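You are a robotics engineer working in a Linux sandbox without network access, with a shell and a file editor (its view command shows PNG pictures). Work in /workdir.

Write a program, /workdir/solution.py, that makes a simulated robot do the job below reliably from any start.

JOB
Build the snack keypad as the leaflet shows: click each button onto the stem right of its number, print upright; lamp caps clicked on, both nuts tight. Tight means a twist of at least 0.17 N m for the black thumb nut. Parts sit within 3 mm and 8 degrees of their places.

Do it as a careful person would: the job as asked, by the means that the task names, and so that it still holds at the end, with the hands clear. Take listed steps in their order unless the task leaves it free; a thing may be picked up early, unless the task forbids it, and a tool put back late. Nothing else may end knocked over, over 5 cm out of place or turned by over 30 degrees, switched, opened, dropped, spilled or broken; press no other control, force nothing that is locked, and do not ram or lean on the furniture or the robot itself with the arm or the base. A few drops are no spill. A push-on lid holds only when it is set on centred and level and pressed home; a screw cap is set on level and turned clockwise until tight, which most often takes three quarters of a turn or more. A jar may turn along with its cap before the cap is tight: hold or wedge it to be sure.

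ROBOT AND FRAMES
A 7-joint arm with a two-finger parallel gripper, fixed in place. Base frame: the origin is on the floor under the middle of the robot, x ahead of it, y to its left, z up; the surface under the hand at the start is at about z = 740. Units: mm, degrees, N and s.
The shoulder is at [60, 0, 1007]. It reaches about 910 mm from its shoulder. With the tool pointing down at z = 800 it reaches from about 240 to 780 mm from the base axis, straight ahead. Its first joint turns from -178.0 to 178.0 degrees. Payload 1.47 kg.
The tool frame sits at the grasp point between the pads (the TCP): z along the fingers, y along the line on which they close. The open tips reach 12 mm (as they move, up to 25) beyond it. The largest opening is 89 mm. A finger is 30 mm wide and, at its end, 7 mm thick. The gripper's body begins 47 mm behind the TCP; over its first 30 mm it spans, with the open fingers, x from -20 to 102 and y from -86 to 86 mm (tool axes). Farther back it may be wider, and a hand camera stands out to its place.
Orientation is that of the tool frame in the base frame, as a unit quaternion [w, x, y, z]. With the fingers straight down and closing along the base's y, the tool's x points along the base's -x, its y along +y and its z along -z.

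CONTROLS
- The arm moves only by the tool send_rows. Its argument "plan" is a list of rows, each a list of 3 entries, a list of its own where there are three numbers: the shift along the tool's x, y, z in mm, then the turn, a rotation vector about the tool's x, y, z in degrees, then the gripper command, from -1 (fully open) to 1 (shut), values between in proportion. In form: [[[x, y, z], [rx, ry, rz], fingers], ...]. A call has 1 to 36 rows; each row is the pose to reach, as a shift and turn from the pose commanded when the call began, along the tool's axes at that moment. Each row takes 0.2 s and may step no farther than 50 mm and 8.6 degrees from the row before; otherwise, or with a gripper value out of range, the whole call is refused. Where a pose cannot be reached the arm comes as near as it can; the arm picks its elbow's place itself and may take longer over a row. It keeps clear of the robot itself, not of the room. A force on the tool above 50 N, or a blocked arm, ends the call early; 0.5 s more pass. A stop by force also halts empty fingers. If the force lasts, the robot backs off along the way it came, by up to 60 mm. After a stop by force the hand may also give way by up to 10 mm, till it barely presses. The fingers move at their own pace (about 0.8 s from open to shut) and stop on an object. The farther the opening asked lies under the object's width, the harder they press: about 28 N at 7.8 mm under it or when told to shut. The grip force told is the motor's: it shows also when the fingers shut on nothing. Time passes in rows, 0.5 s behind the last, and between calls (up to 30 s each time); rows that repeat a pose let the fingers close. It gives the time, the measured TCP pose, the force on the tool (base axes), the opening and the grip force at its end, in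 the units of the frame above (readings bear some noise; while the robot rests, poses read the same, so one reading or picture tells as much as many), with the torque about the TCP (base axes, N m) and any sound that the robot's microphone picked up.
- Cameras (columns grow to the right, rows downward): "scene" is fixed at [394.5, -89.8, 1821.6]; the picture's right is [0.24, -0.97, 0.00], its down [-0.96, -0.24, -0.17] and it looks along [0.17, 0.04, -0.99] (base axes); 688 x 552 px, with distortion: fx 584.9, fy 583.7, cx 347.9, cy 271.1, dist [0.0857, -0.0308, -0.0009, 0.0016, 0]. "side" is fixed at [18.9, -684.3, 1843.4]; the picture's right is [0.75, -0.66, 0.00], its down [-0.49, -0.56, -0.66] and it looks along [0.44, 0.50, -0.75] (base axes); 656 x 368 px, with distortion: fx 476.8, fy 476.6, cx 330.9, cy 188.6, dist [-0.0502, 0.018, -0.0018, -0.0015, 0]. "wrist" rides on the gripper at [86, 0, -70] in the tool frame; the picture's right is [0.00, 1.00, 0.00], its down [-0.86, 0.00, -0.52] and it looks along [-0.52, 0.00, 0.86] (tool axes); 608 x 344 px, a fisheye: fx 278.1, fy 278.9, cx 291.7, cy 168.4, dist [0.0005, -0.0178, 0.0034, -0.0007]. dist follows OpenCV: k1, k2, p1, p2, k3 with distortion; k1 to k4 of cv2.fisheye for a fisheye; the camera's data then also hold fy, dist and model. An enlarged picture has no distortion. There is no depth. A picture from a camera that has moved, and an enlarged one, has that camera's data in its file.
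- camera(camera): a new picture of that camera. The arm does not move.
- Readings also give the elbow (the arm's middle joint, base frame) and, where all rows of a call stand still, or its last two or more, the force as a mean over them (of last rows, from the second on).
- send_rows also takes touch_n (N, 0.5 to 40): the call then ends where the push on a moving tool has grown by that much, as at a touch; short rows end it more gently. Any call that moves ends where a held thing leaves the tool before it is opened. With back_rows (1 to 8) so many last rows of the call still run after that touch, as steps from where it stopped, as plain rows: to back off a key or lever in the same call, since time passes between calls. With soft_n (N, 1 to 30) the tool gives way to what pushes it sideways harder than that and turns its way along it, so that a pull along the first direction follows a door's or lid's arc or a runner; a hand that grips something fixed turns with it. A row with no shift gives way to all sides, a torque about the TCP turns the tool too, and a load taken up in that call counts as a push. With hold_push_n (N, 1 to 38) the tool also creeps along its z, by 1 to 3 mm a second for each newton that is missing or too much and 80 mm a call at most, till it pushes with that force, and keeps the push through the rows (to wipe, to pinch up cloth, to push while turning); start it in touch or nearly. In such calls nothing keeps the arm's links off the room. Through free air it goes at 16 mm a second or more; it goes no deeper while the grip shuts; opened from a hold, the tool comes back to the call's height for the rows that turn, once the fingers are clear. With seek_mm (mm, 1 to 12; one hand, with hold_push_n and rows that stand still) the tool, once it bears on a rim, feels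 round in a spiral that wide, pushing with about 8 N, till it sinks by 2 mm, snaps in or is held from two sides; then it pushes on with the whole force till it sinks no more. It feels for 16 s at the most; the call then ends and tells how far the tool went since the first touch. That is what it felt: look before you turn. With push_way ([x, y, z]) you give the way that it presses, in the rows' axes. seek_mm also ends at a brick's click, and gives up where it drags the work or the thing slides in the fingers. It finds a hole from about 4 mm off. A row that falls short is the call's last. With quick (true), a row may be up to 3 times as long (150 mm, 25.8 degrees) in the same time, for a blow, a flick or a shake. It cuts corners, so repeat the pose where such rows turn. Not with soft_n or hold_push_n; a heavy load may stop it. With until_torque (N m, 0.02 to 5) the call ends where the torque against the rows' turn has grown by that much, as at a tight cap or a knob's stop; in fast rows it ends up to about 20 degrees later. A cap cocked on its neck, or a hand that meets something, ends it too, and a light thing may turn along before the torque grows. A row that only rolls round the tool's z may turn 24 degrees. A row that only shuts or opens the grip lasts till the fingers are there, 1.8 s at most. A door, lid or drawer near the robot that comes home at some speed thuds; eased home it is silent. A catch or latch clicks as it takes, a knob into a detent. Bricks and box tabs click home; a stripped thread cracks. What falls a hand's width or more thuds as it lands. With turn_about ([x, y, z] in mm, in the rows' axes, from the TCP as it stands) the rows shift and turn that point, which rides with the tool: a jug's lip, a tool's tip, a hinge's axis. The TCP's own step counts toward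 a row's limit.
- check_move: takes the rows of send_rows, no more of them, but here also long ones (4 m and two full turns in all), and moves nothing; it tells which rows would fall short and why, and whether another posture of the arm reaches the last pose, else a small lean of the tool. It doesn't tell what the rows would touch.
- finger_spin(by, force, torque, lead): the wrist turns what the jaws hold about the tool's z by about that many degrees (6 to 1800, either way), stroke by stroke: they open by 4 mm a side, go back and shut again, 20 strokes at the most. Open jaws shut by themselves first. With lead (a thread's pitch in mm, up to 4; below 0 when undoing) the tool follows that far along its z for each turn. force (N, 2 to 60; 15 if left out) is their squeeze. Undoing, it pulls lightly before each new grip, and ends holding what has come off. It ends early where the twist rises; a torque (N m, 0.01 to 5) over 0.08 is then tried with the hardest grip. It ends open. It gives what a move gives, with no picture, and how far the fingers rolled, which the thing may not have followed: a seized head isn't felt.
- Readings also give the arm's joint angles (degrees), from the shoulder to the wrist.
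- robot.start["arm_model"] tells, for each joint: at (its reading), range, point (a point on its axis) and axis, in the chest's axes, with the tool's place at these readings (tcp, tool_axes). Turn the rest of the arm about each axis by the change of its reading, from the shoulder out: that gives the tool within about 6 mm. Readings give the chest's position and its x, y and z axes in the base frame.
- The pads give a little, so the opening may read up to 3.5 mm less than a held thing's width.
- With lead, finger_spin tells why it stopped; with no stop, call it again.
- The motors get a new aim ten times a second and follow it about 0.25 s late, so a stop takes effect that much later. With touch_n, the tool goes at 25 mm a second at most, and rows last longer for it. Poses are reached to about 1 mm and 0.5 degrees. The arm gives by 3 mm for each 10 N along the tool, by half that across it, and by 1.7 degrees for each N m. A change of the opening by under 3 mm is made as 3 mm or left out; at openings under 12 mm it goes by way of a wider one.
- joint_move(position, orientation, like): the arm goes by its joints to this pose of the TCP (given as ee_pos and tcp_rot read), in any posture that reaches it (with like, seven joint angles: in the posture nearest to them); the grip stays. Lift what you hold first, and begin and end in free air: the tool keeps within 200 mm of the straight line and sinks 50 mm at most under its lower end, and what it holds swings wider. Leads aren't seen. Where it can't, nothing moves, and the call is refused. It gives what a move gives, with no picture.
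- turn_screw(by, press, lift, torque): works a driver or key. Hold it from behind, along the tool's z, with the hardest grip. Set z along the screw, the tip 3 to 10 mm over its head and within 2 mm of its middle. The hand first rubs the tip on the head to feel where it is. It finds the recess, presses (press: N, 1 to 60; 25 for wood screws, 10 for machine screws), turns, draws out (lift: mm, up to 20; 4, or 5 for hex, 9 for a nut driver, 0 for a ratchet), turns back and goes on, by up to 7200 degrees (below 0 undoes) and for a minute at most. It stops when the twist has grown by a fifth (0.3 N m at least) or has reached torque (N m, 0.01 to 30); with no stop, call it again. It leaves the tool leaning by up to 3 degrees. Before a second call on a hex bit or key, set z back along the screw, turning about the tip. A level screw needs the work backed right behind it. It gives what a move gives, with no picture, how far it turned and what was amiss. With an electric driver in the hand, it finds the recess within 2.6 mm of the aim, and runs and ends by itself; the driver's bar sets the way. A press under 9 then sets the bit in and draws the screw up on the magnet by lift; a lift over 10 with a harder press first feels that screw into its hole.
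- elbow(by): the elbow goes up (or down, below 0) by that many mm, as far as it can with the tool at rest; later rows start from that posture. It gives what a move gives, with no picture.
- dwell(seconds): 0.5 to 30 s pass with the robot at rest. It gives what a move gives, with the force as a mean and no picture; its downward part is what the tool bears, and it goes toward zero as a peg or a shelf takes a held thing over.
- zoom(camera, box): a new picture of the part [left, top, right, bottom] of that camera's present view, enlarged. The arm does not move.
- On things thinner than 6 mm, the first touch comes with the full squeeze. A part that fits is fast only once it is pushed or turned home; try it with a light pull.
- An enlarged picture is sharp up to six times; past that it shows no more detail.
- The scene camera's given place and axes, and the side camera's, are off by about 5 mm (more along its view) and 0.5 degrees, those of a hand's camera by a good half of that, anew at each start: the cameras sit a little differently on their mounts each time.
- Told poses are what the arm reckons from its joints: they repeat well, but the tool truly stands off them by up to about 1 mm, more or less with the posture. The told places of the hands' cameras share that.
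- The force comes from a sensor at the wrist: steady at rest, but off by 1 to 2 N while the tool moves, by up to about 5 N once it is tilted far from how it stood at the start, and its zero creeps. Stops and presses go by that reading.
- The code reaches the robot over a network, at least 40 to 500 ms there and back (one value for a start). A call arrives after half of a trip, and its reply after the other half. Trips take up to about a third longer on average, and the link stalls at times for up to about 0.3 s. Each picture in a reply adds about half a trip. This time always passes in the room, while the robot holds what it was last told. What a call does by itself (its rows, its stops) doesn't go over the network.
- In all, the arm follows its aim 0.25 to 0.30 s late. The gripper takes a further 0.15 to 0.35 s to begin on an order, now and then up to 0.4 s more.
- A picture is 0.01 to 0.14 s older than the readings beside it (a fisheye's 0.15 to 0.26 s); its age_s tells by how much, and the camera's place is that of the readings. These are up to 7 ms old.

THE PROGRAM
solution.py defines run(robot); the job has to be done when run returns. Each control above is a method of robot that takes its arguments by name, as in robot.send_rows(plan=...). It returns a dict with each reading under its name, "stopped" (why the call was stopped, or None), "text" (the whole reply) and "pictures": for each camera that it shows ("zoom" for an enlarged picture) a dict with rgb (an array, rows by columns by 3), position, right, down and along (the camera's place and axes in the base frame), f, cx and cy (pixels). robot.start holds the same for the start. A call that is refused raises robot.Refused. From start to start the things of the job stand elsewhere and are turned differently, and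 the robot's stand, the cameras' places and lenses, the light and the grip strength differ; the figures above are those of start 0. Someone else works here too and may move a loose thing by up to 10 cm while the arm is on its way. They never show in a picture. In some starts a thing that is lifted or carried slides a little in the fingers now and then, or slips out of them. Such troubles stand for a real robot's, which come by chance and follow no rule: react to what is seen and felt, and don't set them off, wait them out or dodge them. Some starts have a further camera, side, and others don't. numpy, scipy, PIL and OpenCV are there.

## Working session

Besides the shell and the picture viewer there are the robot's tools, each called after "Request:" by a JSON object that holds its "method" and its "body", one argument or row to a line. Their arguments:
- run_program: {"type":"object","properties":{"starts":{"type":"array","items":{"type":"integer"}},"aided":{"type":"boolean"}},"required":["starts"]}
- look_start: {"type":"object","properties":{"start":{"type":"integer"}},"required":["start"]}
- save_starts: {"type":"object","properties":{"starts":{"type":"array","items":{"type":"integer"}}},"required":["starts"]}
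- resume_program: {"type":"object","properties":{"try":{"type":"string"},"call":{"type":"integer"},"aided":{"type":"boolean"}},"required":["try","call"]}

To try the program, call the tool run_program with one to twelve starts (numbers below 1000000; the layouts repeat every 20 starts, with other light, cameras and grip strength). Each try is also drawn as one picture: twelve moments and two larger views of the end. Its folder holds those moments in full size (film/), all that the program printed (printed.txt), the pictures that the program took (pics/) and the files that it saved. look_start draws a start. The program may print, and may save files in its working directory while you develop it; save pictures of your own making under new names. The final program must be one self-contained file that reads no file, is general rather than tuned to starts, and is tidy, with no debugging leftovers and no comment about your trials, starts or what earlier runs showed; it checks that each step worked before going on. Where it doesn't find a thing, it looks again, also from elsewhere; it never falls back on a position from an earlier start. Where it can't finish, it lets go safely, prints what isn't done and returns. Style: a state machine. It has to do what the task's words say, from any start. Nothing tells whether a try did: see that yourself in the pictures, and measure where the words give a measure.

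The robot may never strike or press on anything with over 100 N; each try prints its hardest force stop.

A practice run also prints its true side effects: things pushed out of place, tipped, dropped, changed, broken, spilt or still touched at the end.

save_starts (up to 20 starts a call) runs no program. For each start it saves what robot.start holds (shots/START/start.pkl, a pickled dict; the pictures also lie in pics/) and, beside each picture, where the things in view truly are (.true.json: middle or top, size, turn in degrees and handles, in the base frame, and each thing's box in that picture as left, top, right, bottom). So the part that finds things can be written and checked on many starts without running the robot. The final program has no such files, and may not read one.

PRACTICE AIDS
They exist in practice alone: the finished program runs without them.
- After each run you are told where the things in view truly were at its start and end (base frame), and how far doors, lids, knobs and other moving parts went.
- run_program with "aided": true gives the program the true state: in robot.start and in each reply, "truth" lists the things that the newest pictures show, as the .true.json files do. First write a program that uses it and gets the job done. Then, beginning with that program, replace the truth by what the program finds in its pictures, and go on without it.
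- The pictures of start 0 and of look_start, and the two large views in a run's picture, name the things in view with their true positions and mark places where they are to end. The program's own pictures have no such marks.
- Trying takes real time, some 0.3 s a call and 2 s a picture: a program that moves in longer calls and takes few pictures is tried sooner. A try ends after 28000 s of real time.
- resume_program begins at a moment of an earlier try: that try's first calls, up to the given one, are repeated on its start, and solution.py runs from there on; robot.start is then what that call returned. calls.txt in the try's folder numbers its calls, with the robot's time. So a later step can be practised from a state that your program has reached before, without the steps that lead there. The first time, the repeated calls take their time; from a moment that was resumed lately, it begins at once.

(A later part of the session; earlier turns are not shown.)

```bash
cd /workdir && wc -l src/*.py && cat src/80_job.py
```

```text
   85 src/10_head.py
   59 src/20_shapes.py
   81 src/25_kit.py
   37 src/26_prints.py
  147 src/30_view.py
  220 src/35_parts.py
   24 src/40_calib.py
  207 src/50_bench.py
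  203 src/60_arm.py
  226 src/65_plan.py
  504 src/80_job.py
 1793 total


# ---------------------------------------------------------------- the job

ON_FLOOR = (1.5, 1.5, 0.01, 0.01, 0.01, 3)
PART_LOAD = np.array([[0, 0, 0, 14.0]])
LIGHT_PULL = 6.0
TIGHT, TOP_UP = 0.21, 0.27  # N m: a nut must reach the first; it gets the second if the fingers hold
MOST_TRIES, REFIND_AT = 9, 2


class Job:
    """The state machine: each state does one step, checks it and gives the next state."""

    def __init__(self, robot):
        self.robot, self.arm = robot, Arm(robot)
        self.bench = self.planner = self.scene_views = None
        self.scene_error = Pose(np.zeros(3))
        self.side = 1 if self.arm.pose.at[1] < 0 else -1
        self.part = self.move = self.held = None
        self.faults = []
        self.setbacks = self.searches = self.plans = 0

    @property
    def left_to_do(self):
        return STEPS[len(self.bench.fitted):] if self.bench else STEPS

    @property
    def name(self):
        return self.left_to_do[0]

    def run(self):
        state = self.find_board
        while state:
            try:
                state = state()
            except (Setback, self.robot.Refused) as trouble:
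                print(f"{self.name}: {trouble}")
                self.setbacks += 1
                state = self.recover if self.setbacks <= MOST_TRIES else self.give_up

    # ---- helpers

    def park(self):
        """Swings the arm aside, out of the scene camera's way, to the other side each time."""
        self.side = -self.side
        goal = self.arm.joints.aloft(70 * self.side)
        if self.planner:
            self.planner.travel(goal)
        else:
            self.arm.swing(goal, self.arm.joints.posture(goal))

    def scene_map(self, views):
        for view in views:
            view.camera = self.scene_error @ view.camera
        return Map(views, (600, 0, TABLE_HEIGHT + 18), 400, 750)

    def go_look(self, point, sight, distance):
        self.planner.travel(self.planner.viewpoint(point, sight, distance))

    def glance(self, point, half=100, lost_colour=None):
        """Notes the loose parts round a point in a wide wrist picture."""
        view, middle = self.arm.look(point, half), (*point[:2], self.bench.height(MAT_TOP + 10))
        view.hide(spheres_at(self.arm.pose, self.arm.load))
        self.bench.note(Map([view], middle, half * 1.3, half * 1.3), lost_colour)

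    def take(self, pose, grasp, width, load, deeper=0.0):
        """Goes down from the hover and closes the fingers on a thing."""
        self.arm.fast = False
        self.arm.line(grasp.shifted(-UP * deeper), step=5, touch_n=4)
        if self.arm.pose.at[2] - grasp.at[2] > 1.5:
            raise Setback("the fingers met something on the way down")
        self.arm.grip(0)
        if abs(self.arm.width - width) > 2:
            raise Setback(f"the fingers closed to {self.arm.width} mm instead of {width} mm")
        self.held = self.arm.pose.inverse() @ pose
        self.held.at[1] = (grasp.inverse() @ pose).at[1]
        self.arm.load = spheres_at(self.held, load)

    @property
    def holding(self):
        return self.held is not None and self.arm.width > 10

    def check_hold(self):
        if not self.holding:
            raise Setback("it slipped out of the fingers")

    def let_go(self, slack):
        """Eases off, opens the fingers a little and rises."""
        self.arm.ease_off()
        self.arm.grip(min(self.arm.width + slack, Arm.WIDEST))
        self.held, self.arm.load = None, np.zeros((0, 4))
        self.arm.lift(HOVER, step=10, rest=3)

    def pull_lightly(self):
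        """Lifts the held thing and tells whether it came; one that is fast is let go where it is."""
        above = self.arm.pose.shifted(UP * HOVER)
        if not self.arm.fast and not self.arm.line(above, step=5, touch_n=LIGHT_PULL, soft_n=3):
            return True
        self.arm.fast = KINDS.get(self.name) is not NUT
        self.let_go(RELEASE_SLACK)
        return False

    def come_down(self, goal):
        """Goes down to a pose in stages, as each one takes out some of the error of the last."""
        for rise in (7, 3, 0):
            if self.arm.line(goal.shifted(UP * rise), step=5, touch_n=4):
                raise Setback("it met something on the way down")
        self.check_hold()

    def over_release(self):
        """How far the hand is over the pose at which the held thing is home."""
        return self.arm.pose.at[2] - self.move.release.at[2]

    # ---- states: finding the way about

    def find_board(self):
        self.park()
        chart = self.scene_map(self.arm.overview())
        cells = chart.mat_cells()
        if cells is None:
            raise Setback("the mat is not seen")
        self.arm.casts["scene"] += chart.balance(cells)
        board = chart.panel("green", BOARD, TABLE_HEIGHT - TABLE_TOP)
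        if board is None:
            raise Setback("the board is not seen")
        self.bench = Bench(board, *chart.rectangle(cells, board.at[2] + MAT_TOP))
        self.planner, self.scene_views = Planner(self.arm, self.bench), chart.views
        return self.calibrate

    def calibrate(self):
        arm, bench, views = self.arm, self.bench, []
        for heading, tilt, aside in ((90, 0, 0), (0, 0, 70), (0, 20, 0), (0, 45, 0), (0, 0, -70), (-90, 0, 0)):
            rot = hand(bench.board.yaw + heading, tilt)
            self.planner.travel(Pose(bench.board.place(EY * aside) - rot @ (Arm.CAMERA_AT + [-75, 0, 195]), rot))
            views.append(arm.look(bench.board.at, 105))
        arm_error, board, miss = calibrate(views, bench.board)
        if miss > 2.5:
            raise Setback("the views of the board do not agree")
        arm.mount_error, self.scene_error = arm_error, board @ bench.board.inverse()
        bench.board, bench.mat = board, self.scene_error @ bench.mat
        chart = Map(views, board.at + UP * MAT_TOP, 130, 200)
        arm.casts["wrist"] += chart.balance(chart.covered & ~bench.over_panel(chart))
        chart = self.scene_map(self.scene_views)
        bench.note_large_things(chart)
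        bench.note(chart)
        self.scene_views = None
        return self.next_step

    def refind_board(self):
        """Measures the board again, with what is fitted on it, in case it was moved."""
        bench, shape = self.bench, board_shape(self.bench.fitted)
        self.park()
        chart = self.scene_map(self.arm.overview())
        board = chart.panel("white" if "plate" in bench.fitted else "green", shape, bench.board.at[2]) or bench.board
        self.go_look(board.at, -UP, 230)
        view = self.arm.look(board.at, 125)
        board, match = fit_shape([view], shape, slide_shape(view, shape, board, 8)[0], ON_FLOOR)
        if match > GOOD_MATCH and np.linalg.norm(board.at - bench.board.at) + abs(board.yaw - bench.board.yaw) > 1.5:
            if self.holding and self.move.fits:
                self.move.release = board @ bench.board.inverse() @ self.move.release
            bench.board = board
        return self.next_step

    def next_step(self):
        """Goes on with the held thing, but sets it down for a new grip at every third setback; else with the next."""
        if not self.left_to_do:
            return self.finish
        if self.holding and self.name == "plate":
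            return self.lay_plate if self.setbacks % 3 else self.put_back_plate
        if self.holding:
            return self.align if self.move.fits and self.setbacks % 3 else self.set_down
        return self.find_plate if self.name == "plate" else self.choose_part

    def search(self):
        """Looks over the whole table again: from above, and every third time with the wrist camera."""
        self.searches += 1
        if self.searches > MOST_TRIES:
            print(f"{self.name}: it is nowhere to be seen")
            return self.give_up
        bench, colour = self.bench, COLOURS.get(self.name)
        if self.searches % 3:
            self.park()
            chart = self.scene_map(self.arm.overview())
            bench.note_large_things(chart)
            bench.note(chart, colour)
            return self.next_step
        bench.false_spots = []
        for x, y in itertools.product((60, -110, -260), (360, 120, -120, -360)):
            place = bench.mat.place((x, y if x != -110 else -y, 0))
            with contextlib.suppress(Setback):
                self.go_look(place, -UP, 260)
                self.glance(place, 160, colour)
        return self.next_step

    # ---- states: caps, buttons and nuts

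    def choose_part(self):
        def order(part):
            known = part.kind is not None and (part.kind is not BUTTON or part.label is not None)
            on_panel = part.pose.at[2] > self.bench.height(0)
            return not known, part.kind is not None, on_panel, np.linalg.norm(part.pose.at - self.arm.pose.at)

        self.part = min((part for part in self.bench.parts if part.could_be(self.name)), key=order, default=None)
        if self.part is None:
            return self.search
        return self.plan if self.part.kind else self.examine

    def examine(self):
        """Measures a part from above and from the side, and reads its print."""
        part, bench, arm = self.part, self.bench, self.arm
        self.go_look(part.pose.at, -UP, 175)
        self.glance(part.pose.at, lost_colour=part.colour if part.pose.at[2] > bench.height(0) else None)
        if part not in bench.parts:
            return self.choose_part
        views = [arm.look(part.pose.at, 26)]
        kinds = list(dict.fromkeys(KINDS[name] for name in COLOURS if COLOURS[name] == part.colour))
        guesses = rough_poses(views[0], kinds, part.colour, part.pose.at)
        pose = guesses[0][1]
        outward = (pose.at - arm.joints.shoulder) * [1, 1, 0]
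        open_side = outward if np.linalg.norm(outward) < 600 else -outward
        for side in (pose.axis, -pose.axis) if pose.lean > 45 else (open_side,):
            self.go_look(pose.at, -unit(level(bearing(side)) + UP * 1.1), 160)
            views.append(arm.look(pose.at, 26))
        kind, label, pose, marks = locate(views, guesses, part.colour, bench.floors_near(pose.at, 14))
        if min(marks) < GOOD_MATCH:
            bench.parts.remove(part)
            if max(marks) < GOOD_MATCH:
                bench.false_spots.append(part.pose.at)
            return self.choose_part
        if bench.floors_near(pose.at, 30)[:2] != bench.floors_near(pose.at, -30)[:2]:
            bench.note_mat_edge(views)
        part.kind, part.label, part.pose = kind, label, pose
        return self.choose_part

    def plan(self):
        """Chooses how to take the part; where there is no room, it deals with a neighbour first."""
        part, bench = self.part, self.bench
        self.plans += 1
        if self.plans > 2 * MOST_TRIES:
            print(f"{self.name}: it could not be brought to its seat")
            return self.give_up
        self.move = None
        if part.kind is not BUTTON or part.label == self.name:
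            bench.drop_panel_spots()
            self.move = self.planner.fitting(part, self.name)
        if self.move:
            return self.pick
        near = bench.parts_near(bench.seat(self.name).at) + bench.parts_near(part.pose.at)
        for self.part in near:
            if self.part.kind is None:
                return self.examine
            self.move = self.planner.restaging(self.part)
            if self.move:
                return self.pick
        part.kind = part.label = None
        raise Setback("there is no way to take it")

    def pick(self):
        part, arm = self.part, self.arm
        held = self.move.pick.inverse() @ part.pose
        width = grip_width(part.kind, held)
        arm.grip(width + PICK_SLACK)
        self.planner.travel(self.move.pick.shifted(UP * HOVER))
        self.glance(part.pose.at, 70)
        seen, match = nudged(arm.look(part.pose.at, 26), part.kind, part.pose, part.colour)
        if match < GOOD_MATCH or np.linalg.norm(seen.at - part.pose.at) > 2.8:
            raise Setback("a part is no longer where it was")
        self.bench.confirm(part)
        part.pose, grasp = seen, seen @ held.inverse()
        if self.bench.space(part).hand_room(grasp, width + PICK_SLACK) < 0.3:
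            return self.choose_part
        self.take(seen, grasp, width, PART_LOAD, deeper=0.8 * (seen.lean > 1))
        self.bench.parts.remove(part)
        if not self.pull_lightly():
            return self.verify
        self.check_hold()
        return self.align if self.move.fits else self.set_down

    def set_down(self):
        """Leaves the held part on a free spot."""
        part, arm = self.part, self.arm
        for _ in range(3):
            release = self.planner.setting_down(part, self.held)
            if release is None:
                break
            self.planner.travel(release.shifted(UP * HOVER))
            self.check_hold()
            place = release.place(self.held.at)
            self.glance(place, 70)
            if self.bench.space().hand_room(release, arm.width + PICK_SLACK) > 5:
                if not arm.line(release.shifted(UP * 3), step=5, touch_n=4):
                    arm.line(release.shifted(-UP * 4), step=1.5, touch_n=1.5)
                self.check_hold()
                self.let_go(PICK_SLACK)
                self.bench.parts.append(Part(part.colour, Pose(place)))
                return self.choose_part
        raise Setback("there is no free spot to set it down")

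    def align(self):
        """Measures the held part and its stem or stud in one picture, and works out where the hand must go."""
        arm, bench, part, name = self.arm, self.bench, self.part, self.name
        self.planner.travel(self.move.release.shifted(UP * HOVER))
        self.check_hold()
        view = arm.look(arm.pose.place(self.held.at + UP * 10), 33)
        seen = measure_hold(view, part, arm.pose @ self.held)
        if seen is None:
            return self.set_down
        self.held = arm.pose.inverse() @ seen
        shift = post_shift(view, STUD if name in STUDS else STEM, bench.post(name))
        if (shift is None or np.linalg.norm(shift) > 2.5) and self.setbacks < REFIND_AT:
            raise Setback("its post is not seen in its place")
        if shift is not None:
            bench.board = bench.board.shifted(shift)
        seat = bench.seat(name)
        rot = seat.rot if part.kind is BUTTON else toward(UP, seen.rot)
        self.move.release = Pose(seat.at, rot) @ self.held.inverse()
        if bench.space(seat=name).hand_room(self.move.release, arm.width + RELEASE_SLACK) < 0.2:
            return self.set_down
        return self.screw if part.kind is NUT else self.click

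    def settle_on(self, top, home):
        """Lowers the held thing over posts that reach so far over its seat, and stirs until it is nearly home."""
        self.come_down(self.move.release.shifted(UP * (top + 2)))
        self.arm.line(self.move.release.shifted(-UP * 2), step=2, touch_n=2)
        for rows, stir in ((10, 0), (3, 1), (3, 1.5)):
            if self.over_release() > home:
                self.arm.press(4, rows, stir)
        self.check_hold()
        if self.over_release() > home:
            raise Setback("it did not go down to its seat")

    def push_home(self, *forces):
        """Pushes harder and harder until the part is heard to click, and tells whether it did."""
        for force in forces:
            if not self.arm.fast:
                self.arm.press(force)
        return self.arm.fast

    def click(self):
        self.settle_on(STEM_TOP - SEATED_FOOT, 2.8)
        clicked = self.push_home(14, 20)
        self.let_go(RELEASE_SLACK)
        return self.verify if clicked else self.press_on_top

    def press_on_top(self):
        """Presses a part that is on its stem, but has not clicked, with the shut fingertips."""
        arm, seat = self.arm, self.bench.seat(self.name)
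        top = hand_over(seat.at, self.move.release.yaw, 180 - self.move.release.lean, 0, 0)
        top = top.shifted(seat.place(UP * self.part.kind.half) - top.place([-12 * (top.lean < 176), 0, TIP]))
        arm.grip(0)
        arm.line(top.shifted(UP * 10), step=10, touch_n=4)
        arm.line(top.shifted(-UP * 2), step=2, touch_n=3)
        clicked = self.push_home(20, 32)
        arm.lift(HOVER - 10, step=10, rest=3)
        arm.grip(2 * self.part.kind.radius + RELEASE_SLACK)
        return self.verify if clicked else self.take_off

    def screw(self):
        """Sets the nut on its stud and spins it down until the twist has reached TIGHT."""
        arm = self.arm
        self.settle_on(STUD_TOP - PLATE_TOP, 9.5)
        self.held, arm.load = None, np.zeros((0, 4))
        for _ in range(6):
            if not arm.fast and self.over_release() > -2:
                arm.fast = "torque asked" in arm.spin(800, TIGHT)
        if arm.fast:
            arm.spin(10, TOP_UP)
        arm.lift(HOVER, step=10, rest=3)
        return self.verify

    def verify(self):
        """Checks in a picture that the part sits down on its seat, with its print upright."""
        name, kind, colour, seat = self.name, self.part.kind, self.part.colour, self.bench.seat(self.name)
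        view = self.arm.look(seat.at, 26)
        seen, _ = slide_shape(view, kind.shape, seat, 9, colour, (UP, self.arm.pose.rot[:, 1] / 6), 0.5)
        seen, _ = fit_shape([view], kind.shape, seen, (0.4, 0.4, 2, 1, 1, 0.01), colour)
        if agreement(view, kind, seen, colour) < GOOD_MATCH:
            raise Setback("it is not seen on its seat")
        label, seen = read_print(view, seen, [name], 40) if kind is BUTTON else (None, seen)
        right = abs(seen.at[2] - seat.at[2]) < 3.5 and not (label and abs(wrap(seen.yaw - seat.yaw)) > 8)
        if not self.arm.fast or (kind is NUT and not right):
            return self.take_off
        if not right:
            self.faults.append(f"{name} (clicked on, but not straight)")
        return self.step_done

    def take_off(self):
        """Takes a part that is not right off its post again, unless it proves to be fast."""
        arm, kind = self.arm, self.part.kind
        self.take(self.bench.seat(self.name), self.move.release, 2 * kind.radius, PART_LOAD)
        if kind is NUT and not any("come off" in arm.spin(-900, 2 * TIGHT) for _ in range(5)):
            self.held = None
            raise Setback("it does not come off its stud")
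        return self.set_down if self.pull_lightly() else self.verify

    def step_done(self):
        self.bench.fitted.append(self.name)
        self.part = None
        self.setbacks = self.searches = self.plans = 0
        return self.next_step

    # ---- states: the plate

    def plate_views(self, plate):
        return [self.arm.look(plate.place((10, y, 0)), 65) for y in (60, -60)]

    def find_plate(self):
        """Measures the plate from two sides, at whatever height it lies; on its seat, the step is done."""
        bench, arm, seat = self.bench, self.arm, self.bench.seat("plate")
        if bench.plate is None:
            return self.search
        last, views = bench.plate, []
        for sight, distance in ((-UP, 260), (unit(last.rot[:, 0] * 0.7 - UP), 250)):
            self.go_look(last.at, sight, distance)
            views.append(arm.look(last.at, 170 if distance > 250 else 135))
        heights = [bench.height(z) for z in (MAT_TOP + 5, RAIL_TOP + PLATE_THICK, PLATE_TOP, PLATE_TOP + 13)]
        guesses = [Map(views[:1], (*last.at[:2], z), 200, 200).panel("white", PLATE, z) for z in heights]
        plate = measure_plate(views, [last, *filter(None, guesses)])
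        if plate is None:
            return self.search
        bench.plate = plate
        corners = sheet(Pose(np.zeros(3)), *PLATE_HALF, 75)
        return self.step_done if abs(plate.place(corners) - seat.place(corners)).max() < 4 else self.lift_plate

    def lift_plate(self):
        bench, arm = self.bench, self.arm
        hold = self.planner.plate_hold(bench.plate)
        arm.grip(2 * HANDLE_HALF[1] + 9)
        self.planner.travel((bench.plate @ hold).shifted(UP * HOVER))
        seen = measure_plate(self.plate_views(bench.plate), [bench.plate])
        if seen is None or np.linalg.norm(seen.at - bench.plate.at) > 5:
            raise Setback("it is no longer where it was")
        outline = sheet(Pose(-UP), *PLATE_HALF, 19).reshape(-1, 3)
        self.take(seen, seen @ hold, 2 * HANDLE_HALF[1], np.column_stack([outline, np.full(len(outline), 2)]))
        self.move = Move(seen @ hold, bench.seat("plate") @ hold, True)
        bench.rails = bench.rails or [prism(seen.at, bench.height(RAIL_TOP), PLATE_HALF, yaw=seen.yaw)]
        bench.plate = None
        arm.lift(HOVER + 20, step=5, touch_n=LIGHT_PULL)
        self.check_hold()
        return self.lay_plate

    def lay_plate(self):
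        """Measures the plate in the fingers, in which it may have swung, and lowers it over buttons and studs."""
        arm, seat = self.arm, self.bench.seat("plate")
        self.planner.travel((seat @ self.held.inverse()).shifted(UP * HOVER))
        self.check_hold()
        plate, grip = arm.pose @ self.held, np.array([*HANDLE, HANDLE_TOP / 2])
        swung = [plate @ Pose(grip, turn(EY * angle)) @ Pose(-grip) for angle in range(-21, 7, 3)]
        seen = measure_plate(self.plate_views(plate), swung)
        if seen is None:
            raise Setback("it is not made out in the fingers")
        self.held = arm.pose.inverse() @ seen
        self.move.release = seat @ self.held.inverse()
        arm.move(self.move.release.shifted(UP * HOVER))
        self.settle_on(STUD_TOP - PLATE_TOP + PLATE_THICK, 2)
        self.let_go(4)
        self.bench.plate = seat
        return self.find_plate

    def put_back_plate(self):
        self.planner.travel(self.move.pick.shifted(UP * HOVER))
        self.arm.line(self.move.pick.shifted(-UP * 3), step=3, touch_n=4)
        self.let_go(6)
        return self.search

    # ---- states: trouble and the end

    def recover(self):
        """Gets the hand clear and takes the step up again from what is then seen."""
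        if self.bench is None:
            return self.find_board
        if self.scene_views:
            return self.calibrate
        if not self.holding:
            dropped = self.held is not None
            self.let_go(6)
            if self.part in self.bench.parts:
                if self.part.kind is None:
                    self.bench.parts.remove(self.part)
                self.part.kind = self.part.label = None
            if dropped:
                return self.search
        elif not self.pull_lightly():
            return self.search if self.name == "plate" else self.verify
        return self.refind_board if self.setbacks % 3 == REFIND_AT else self.next_step

    def give_up(self):
        """Lowers what the hand holds until it rests, lets go and says what is left."""
        with contextlib.suppress(Setback, self.robot.Refused):
            if self.holding:
                self.arm.line(self.arm.pose.shifted(UP * (TABLE_HEIGHT - self.arm.pose.at[2])), step=10, touch_n=3)
            self.let_go(8)
        print("Not done:", ", ".join(self.faults + self.left_to_do))
        return None

    def finish(self):
        self.arm.line(self.planner.raised(self.arm.pose, 100))
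        print("Not done: " + ", ".join(self.faults) if self.faults else "The keypad is built.")
        return None


def run(robot):
    Job(robot).run()
```

```bash
cd /workdir && cat src/65_plan.py
```

```text
# ---------------------------------------------------------------- planning

HOVER = 45.0
PICK_SLACK, RELEASE_SLACK = 9.0, 5.0
LEAST_ROOM = 1.3


def hand_over(middle, heading, tilt, along, low):
    """The pose with the lowest finger corner at a height and a point so far along the pads' width."""
    rot = hand(heading, tilt)
    corner = rot @ [-PAD_HALF * np.sign(tilt), 0, TIP]
    depth = (middle[2] - along * rot[2, 0] + corner[2] - low) / rot[2, 2]
    return Pose(middle - rot @ [along, 0, depth], rot)


def bite(kind, held, reach=0.0):
    """How many mm of a held part's straight side, or of its top face, lie well between pads that reach so much farther."""
    if abs(held.axis[1]) > 0.7:
        face = kind.radius - kind.half + kind.straight
        x, _, z = (held.at + np.outer(np.arange(-face, face + 1), UP)).T
    else:
        x, _, z = held.place(np.outer(np.arange(-kind.half, kind.straight), UP)).T
    return float(np.sum(ramp(np.minimum(PAD_HALF - abs(x), TIP + reach - z), 1, 4)))


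def grip_width(kind, held):
    return 2 * (kind.half if abs(held.axis[1]) > 0.7 else kind.radius)


def setting_tilt(kind, held, least):
    """The tilt at which a held part is best set down, whether it then stands, and the merit of that.

    least is how far the fingers must then be over the floor.
    """
    tilts = np.arange(-24, 63, 2)
    ups = np.column_stack([np.sin(np.radians(tilts)), 0 * tilts, -np.cos(np.radians(tilts))])
    steep = np.clip(ups @ held.axis, -1, 1)
    lean = np.degrees(np.arccos(steep))
    corners = ups @ (np.array([[-PAD_HALF, 0, TIP], [PAD_HALF, 0, TIP]]) - held.at).T
    clear = kind.half * abs(steep) + kind.radius * np.sqrt(1 - steep ** 2) + corners.min(axis=1)
    merit = np.select([clear < least, lean < 25, abs(lean - 90) < 25, lean > 170],
                      [-np.inf, 20 - lean / 7, -abs(lean - 90) / 7, -20], -np.inf) - 2 * np.maximum(2.4 - clear, 0)
    best = np.argmax(merit - abs(tilts) / 50)
    return tilts[best], lean[best] < 25, merit[best]


@dataclass
class Move:
    """Where the hand takes a part and where it lets go of it: on its seat, or on a free spot."""
    pick: Pose
    release: Pose
    fits: bool
    slack: float = PICK_SLACK  # how much wider than the part the fingers come down


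class Planner:
    def __init__(self, arm, bench):
        self.arm, self.joints, self.bench = arm, arm.joints, bench

    def reaches(self, pose, space, rises=(0, HOVER)):
        for rise in rises:
            joints = self.joints.posture(pose.shifted(UP * rise))
            if joints is None or space.room(self.joints.links(joints), 10) < 10:
                return False
        return True

    def twist(self, pose):
        """How far the wrist is turned from its middle."""
        return abs(wrap(pose.yaw - self.joints.azimuth(pose.at)))

    def fitting(self, part, name):
        """The best move that takes a standing part to its seat, or None. The hand tilts to reach a far seat."""
        if part.pose.lean > 1:
            return None
        kind, width = part.kind, 2 * part.kind.radius

        def rated(poses, space, opening):
            rooms = [space.hand_room(pose, width, opening) for pose in poses]
            return [(min(room, 4) - self.twist(pose) / 150 if room > LEAST_ROOM and self.reaches(pose, space)
                     else -np.inf, pose) for room, pose in zip(rooms, poses)]

        moves, seat = [], self.bench.seat(name)
        outward, tilt = self.joints.azimuth(seat.at), 0
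        while kind is not NUT and tilt < 20 and self.joints.posture(
                hand_over(seat.at + level(outward) * 6, outward, tilt, 0, seat.at[2] + HOVER)) is None:
            tilt += 10
        for lift in kind.lifts:
            holds = [hand_over(np.zeros(3), heading, tilt, -0.4 * tilt, lift - kind.half)
                     for heading in range(0, 360, 6)]
            picks = rated([part.pose @ hold for hold in holds], self.bench.space(part), width + PICK_SLACK)
            releases = rated([seat @ hold for hold in holds], self.bench.space(part, name), width + RELEASE_SLACK)
            pairs = zip(picks, releases) if kind is BUTTON else itertools.product(picks, releases)
            moves += [(a + b - lift, Move(pick, release, True)) for (a, pick), (b, release) in pairs]
        merit, move = max(moves, key=lambda m: m[0])
        return move if merit > -np.inf else None

    def grasps(self, part):
        """Hand poses that would close on a part, by its sides or, where it lies, by its ends."""
        middle, steep = part.pose.at, abs(part.pose.axis[2])
        bottom = middle[2] - part.kind.height(part.pose.axis)
        if steep > 0.97:
            ways = range(0, 360, 15), (0, -8, 14, 24, 34, 44), (0, -5, -10), bottom + np.r_[4, 8, 12]
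        else:
            headings = bearing(part.pose.axis) + np.arange(0, 360, 180 if steep > 0.15 else 90)
            ways = (headings, (-26, -14, -8, 0, 14, 26, 34, 44), (-11, -10, -8, -5, 0, 5, 10),
                    bottom + np.r_[1.3, 3, 5, 7, 9.5, 11.5])
        return [hand_over(middle, *way) for way in itertools.product(*ways)]

    def restaging(self, part, bold=False):
        """The best move that brings a part to a free spot, standing if that can be done; or None.

        A bold move makes do with less room and a shallower grip.
        """
        space, kind, options = self.bench.space(part), part.kind, []
        slack, least_room, reach = (RELEASE_SLACK, 0.4, 4) if bold else (PICK_SLACK, LEAST_ROOM, 0)
        for pick in self.grasps(part):
            held = pick.inverse() @ part.pose
            hold, width = bite(kind, held, reach), grip_width(kind, held)
            _, stands, merit = setting_tilt(kind, held, 1.15)
            if hold > 3.5 and merit > -np.inf and (stands or part.pose.lean > 1):
                room = space.hand_room(pick, width, width + slack)
                if room > least_room:
                    options.append((merit * (not bold) + min(room, 4) + min(bite(kind, held), 9) / 2 + pick.lean / 40
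                                    - self.twist(pick) / 150, pick, held))
        for _, pick, held in sorted(options, key=lambda o: -o[0]):
            release = self.reaches(pick, space) and self.has_way(pick) and self.setting_down(part, held)
            if release:
                return Move(pick, release, False, slack)
        return None

    def can_stand_up(self, spot, axis, space):
        """Whether the hand could take a part that lies on a spot from its top end, to set it upright."""
        pick = hand_over(spot + unit(spot * [1, 1, 0]) * 15, bearing(axis), -14, -11, spot[2])
        return self.twist(pick) < 110 and self.reaches(pick, space)

    def setting_down(self, part, held):
        """The pose at which the hand can leave a held part on a free spot, or None."""
        space, width = self.bench.space(part), grip_width(part.kind, held)
        tilt, stands, _ = setting_tilt(part.kind, held, -4)
        for spot in self.bench.free_spots(part)[:60]:
            azimuth = self.joints.azimuth(spot)
            if not self.reaches(hand_over(spot, azimuth, 0, 0, spot[2]), space):
                continue
            for side in (70, -70, 100, -100, 35, -35) if tilt > 45 else (0, 45, -45, 90, -90, 135, -135):
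                rot = hand(azimuth + side, tilt)
                axis = rot @ held.axis
                release = Pose(spot + UP * part.kind.height(axis) - rot @ held.at, rot)
                lowest = spheres_at(release, hand_spheres(round(width)))[:, 2].min()
                release = release.shifted(UP * max(spot[2] + 1.1 - lowest, 0))
                if ((stands or self.can_stand_up(spot, axis, space))
                        and space.hand_room(release, width, width + PICK_SLACK) > 12
                        and self.reaches(release, space) and self.has_way(release)):
                    return release
        return None

    def plate_hold(self, plate):
        """The hand's pose on the plate's handle, in the plate's frame; tilted more to reach a far plate."""
        for tilt in (20, 25, 30, 35, 40):
            rot = hand(0, tilt)
            corner = rot @ [-PAD_HALF, 0, tip_reach(2 * HANDLE_HALF[1])]
            hold = Pose(np.array([HANDLE[0] - HANDLE_HALF[0] - 1, HANDLE[1], 4.5]) - corner, rot)
            if self.reaches((plate @ hold).shifted(EX * 5), self.bench.space(), (0, HOVER + 20)):
                return hold
        raise Setback("its handle is out of reach")

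    def viewpoint(self, target, sight, distance):
        """A pose from which the wrist camera sees a target, as nearly along a line of sight as can be."""
        space, options = self.bench.space(), []
        for heading, tilt in itertools.product(range(0, 360, 15), range(-20, 61, 10)):
            rot = hand(heading, tilt)
            x, y, z = sight @ rot
            pitch, yaw = np.clip(np.arctan2(-x, z), 0.2, 0.42), np.clip(np.arcsin(y), -0.35, 0.35)
            ray = rot @ [-np.sin(pitch) * np.cos(yaw), np.sin(yaw), np.cos(pitch) * np.cos(yaw)]
            pose = Pose(target - ray * distance - rot @ Arm.CAMERA_AT, rot)
            options.append((angle_between(ray, sight) + 12 * abs(yaw) + abs(tilt - 15) / 10 + self.twist(pose) / 25
                            + abs(wrap(heading - self.arm.pose.yaw)) / 30, pose))
        for _, pose in sorted(options, key=lambda o: o[0]):
            if (space.room(spheres_at(pose, self.arm.body()), 30) > 20 and self.reaches(pose, space, [0])
                    and self.has_way(pose, 0)):
                return pose
        raise Setback("the wrist camera cannot be brought over the place")

    def raised(self, pose, rise):
        """A pose higher up and, for a great rise, drawn in toward the robot."""
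        out = (pose.at - self.joints.shoulder) * [1, 1, 0]
        inward = np.clip(rise - 60, 0, max(0, np.linalg.norm(out) - 380))
        return pose.shifted(UP * rise - unit(out) * inward)

    def swing_is_clear(self, start, end):
        space, body = self.bench.space(), self.arm.body()
        return all(space.room(np.vstack([spheres_at(self.joints.forward(joints)[0], body),
                                         self.joints.links(joints)]), 30) > 18
                   for joints in np.linspace(start, end, 16))

    def way_to(self, goal, start, highest=200):
        """The lowest pose over a goal to which the arm can swing from a posture, and its joints there; or None."""
        for rise in (0, 30, 60, 120, 200):
            over = self.raised(goal, rise)
            joints = self.joints.posture(over) if rise <= highest else None
            if joints is not None and self.swing_is_clear(start, joints):
                return over, joints
        return None

    def has_way(self, goal, rise=HOVER):
        """Whether the hand can come over a pose from high up."""
        high = self.joints.aloft(self.joints.azimuth(goal.at))
        return self.way_to(goal.shifted(UP * rise), self.joints.posture(high)) is not None

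    def travel(self, goal, detour=True):
        """Takes the hand up, across and down to a pose, clear of everything; if need be by way of a high one."""
        high = self.joints.aloft(self.joints.azimuth(goal.at))
        for leave, highest in ((0, 30), (30, 60), (40, 120), (120, 200)):
            if leave and self.arm.pose.at[2] < high.at[2] - 20:
                self.arm.move(self.raised(self.arm.pose, leave))
            way = self.way_to(goal, self.arm.angles, highest)
            if way:
                self.arm.swing(*way)
                if way[0].at[2] > goal.at[2]:
                    self.arm.move(goal, rest=3)
                return
        if not detour:
            raise Setback("there is no clear way for the hand")
        self.travel(high, False)
        self.travel(goal, False)
```

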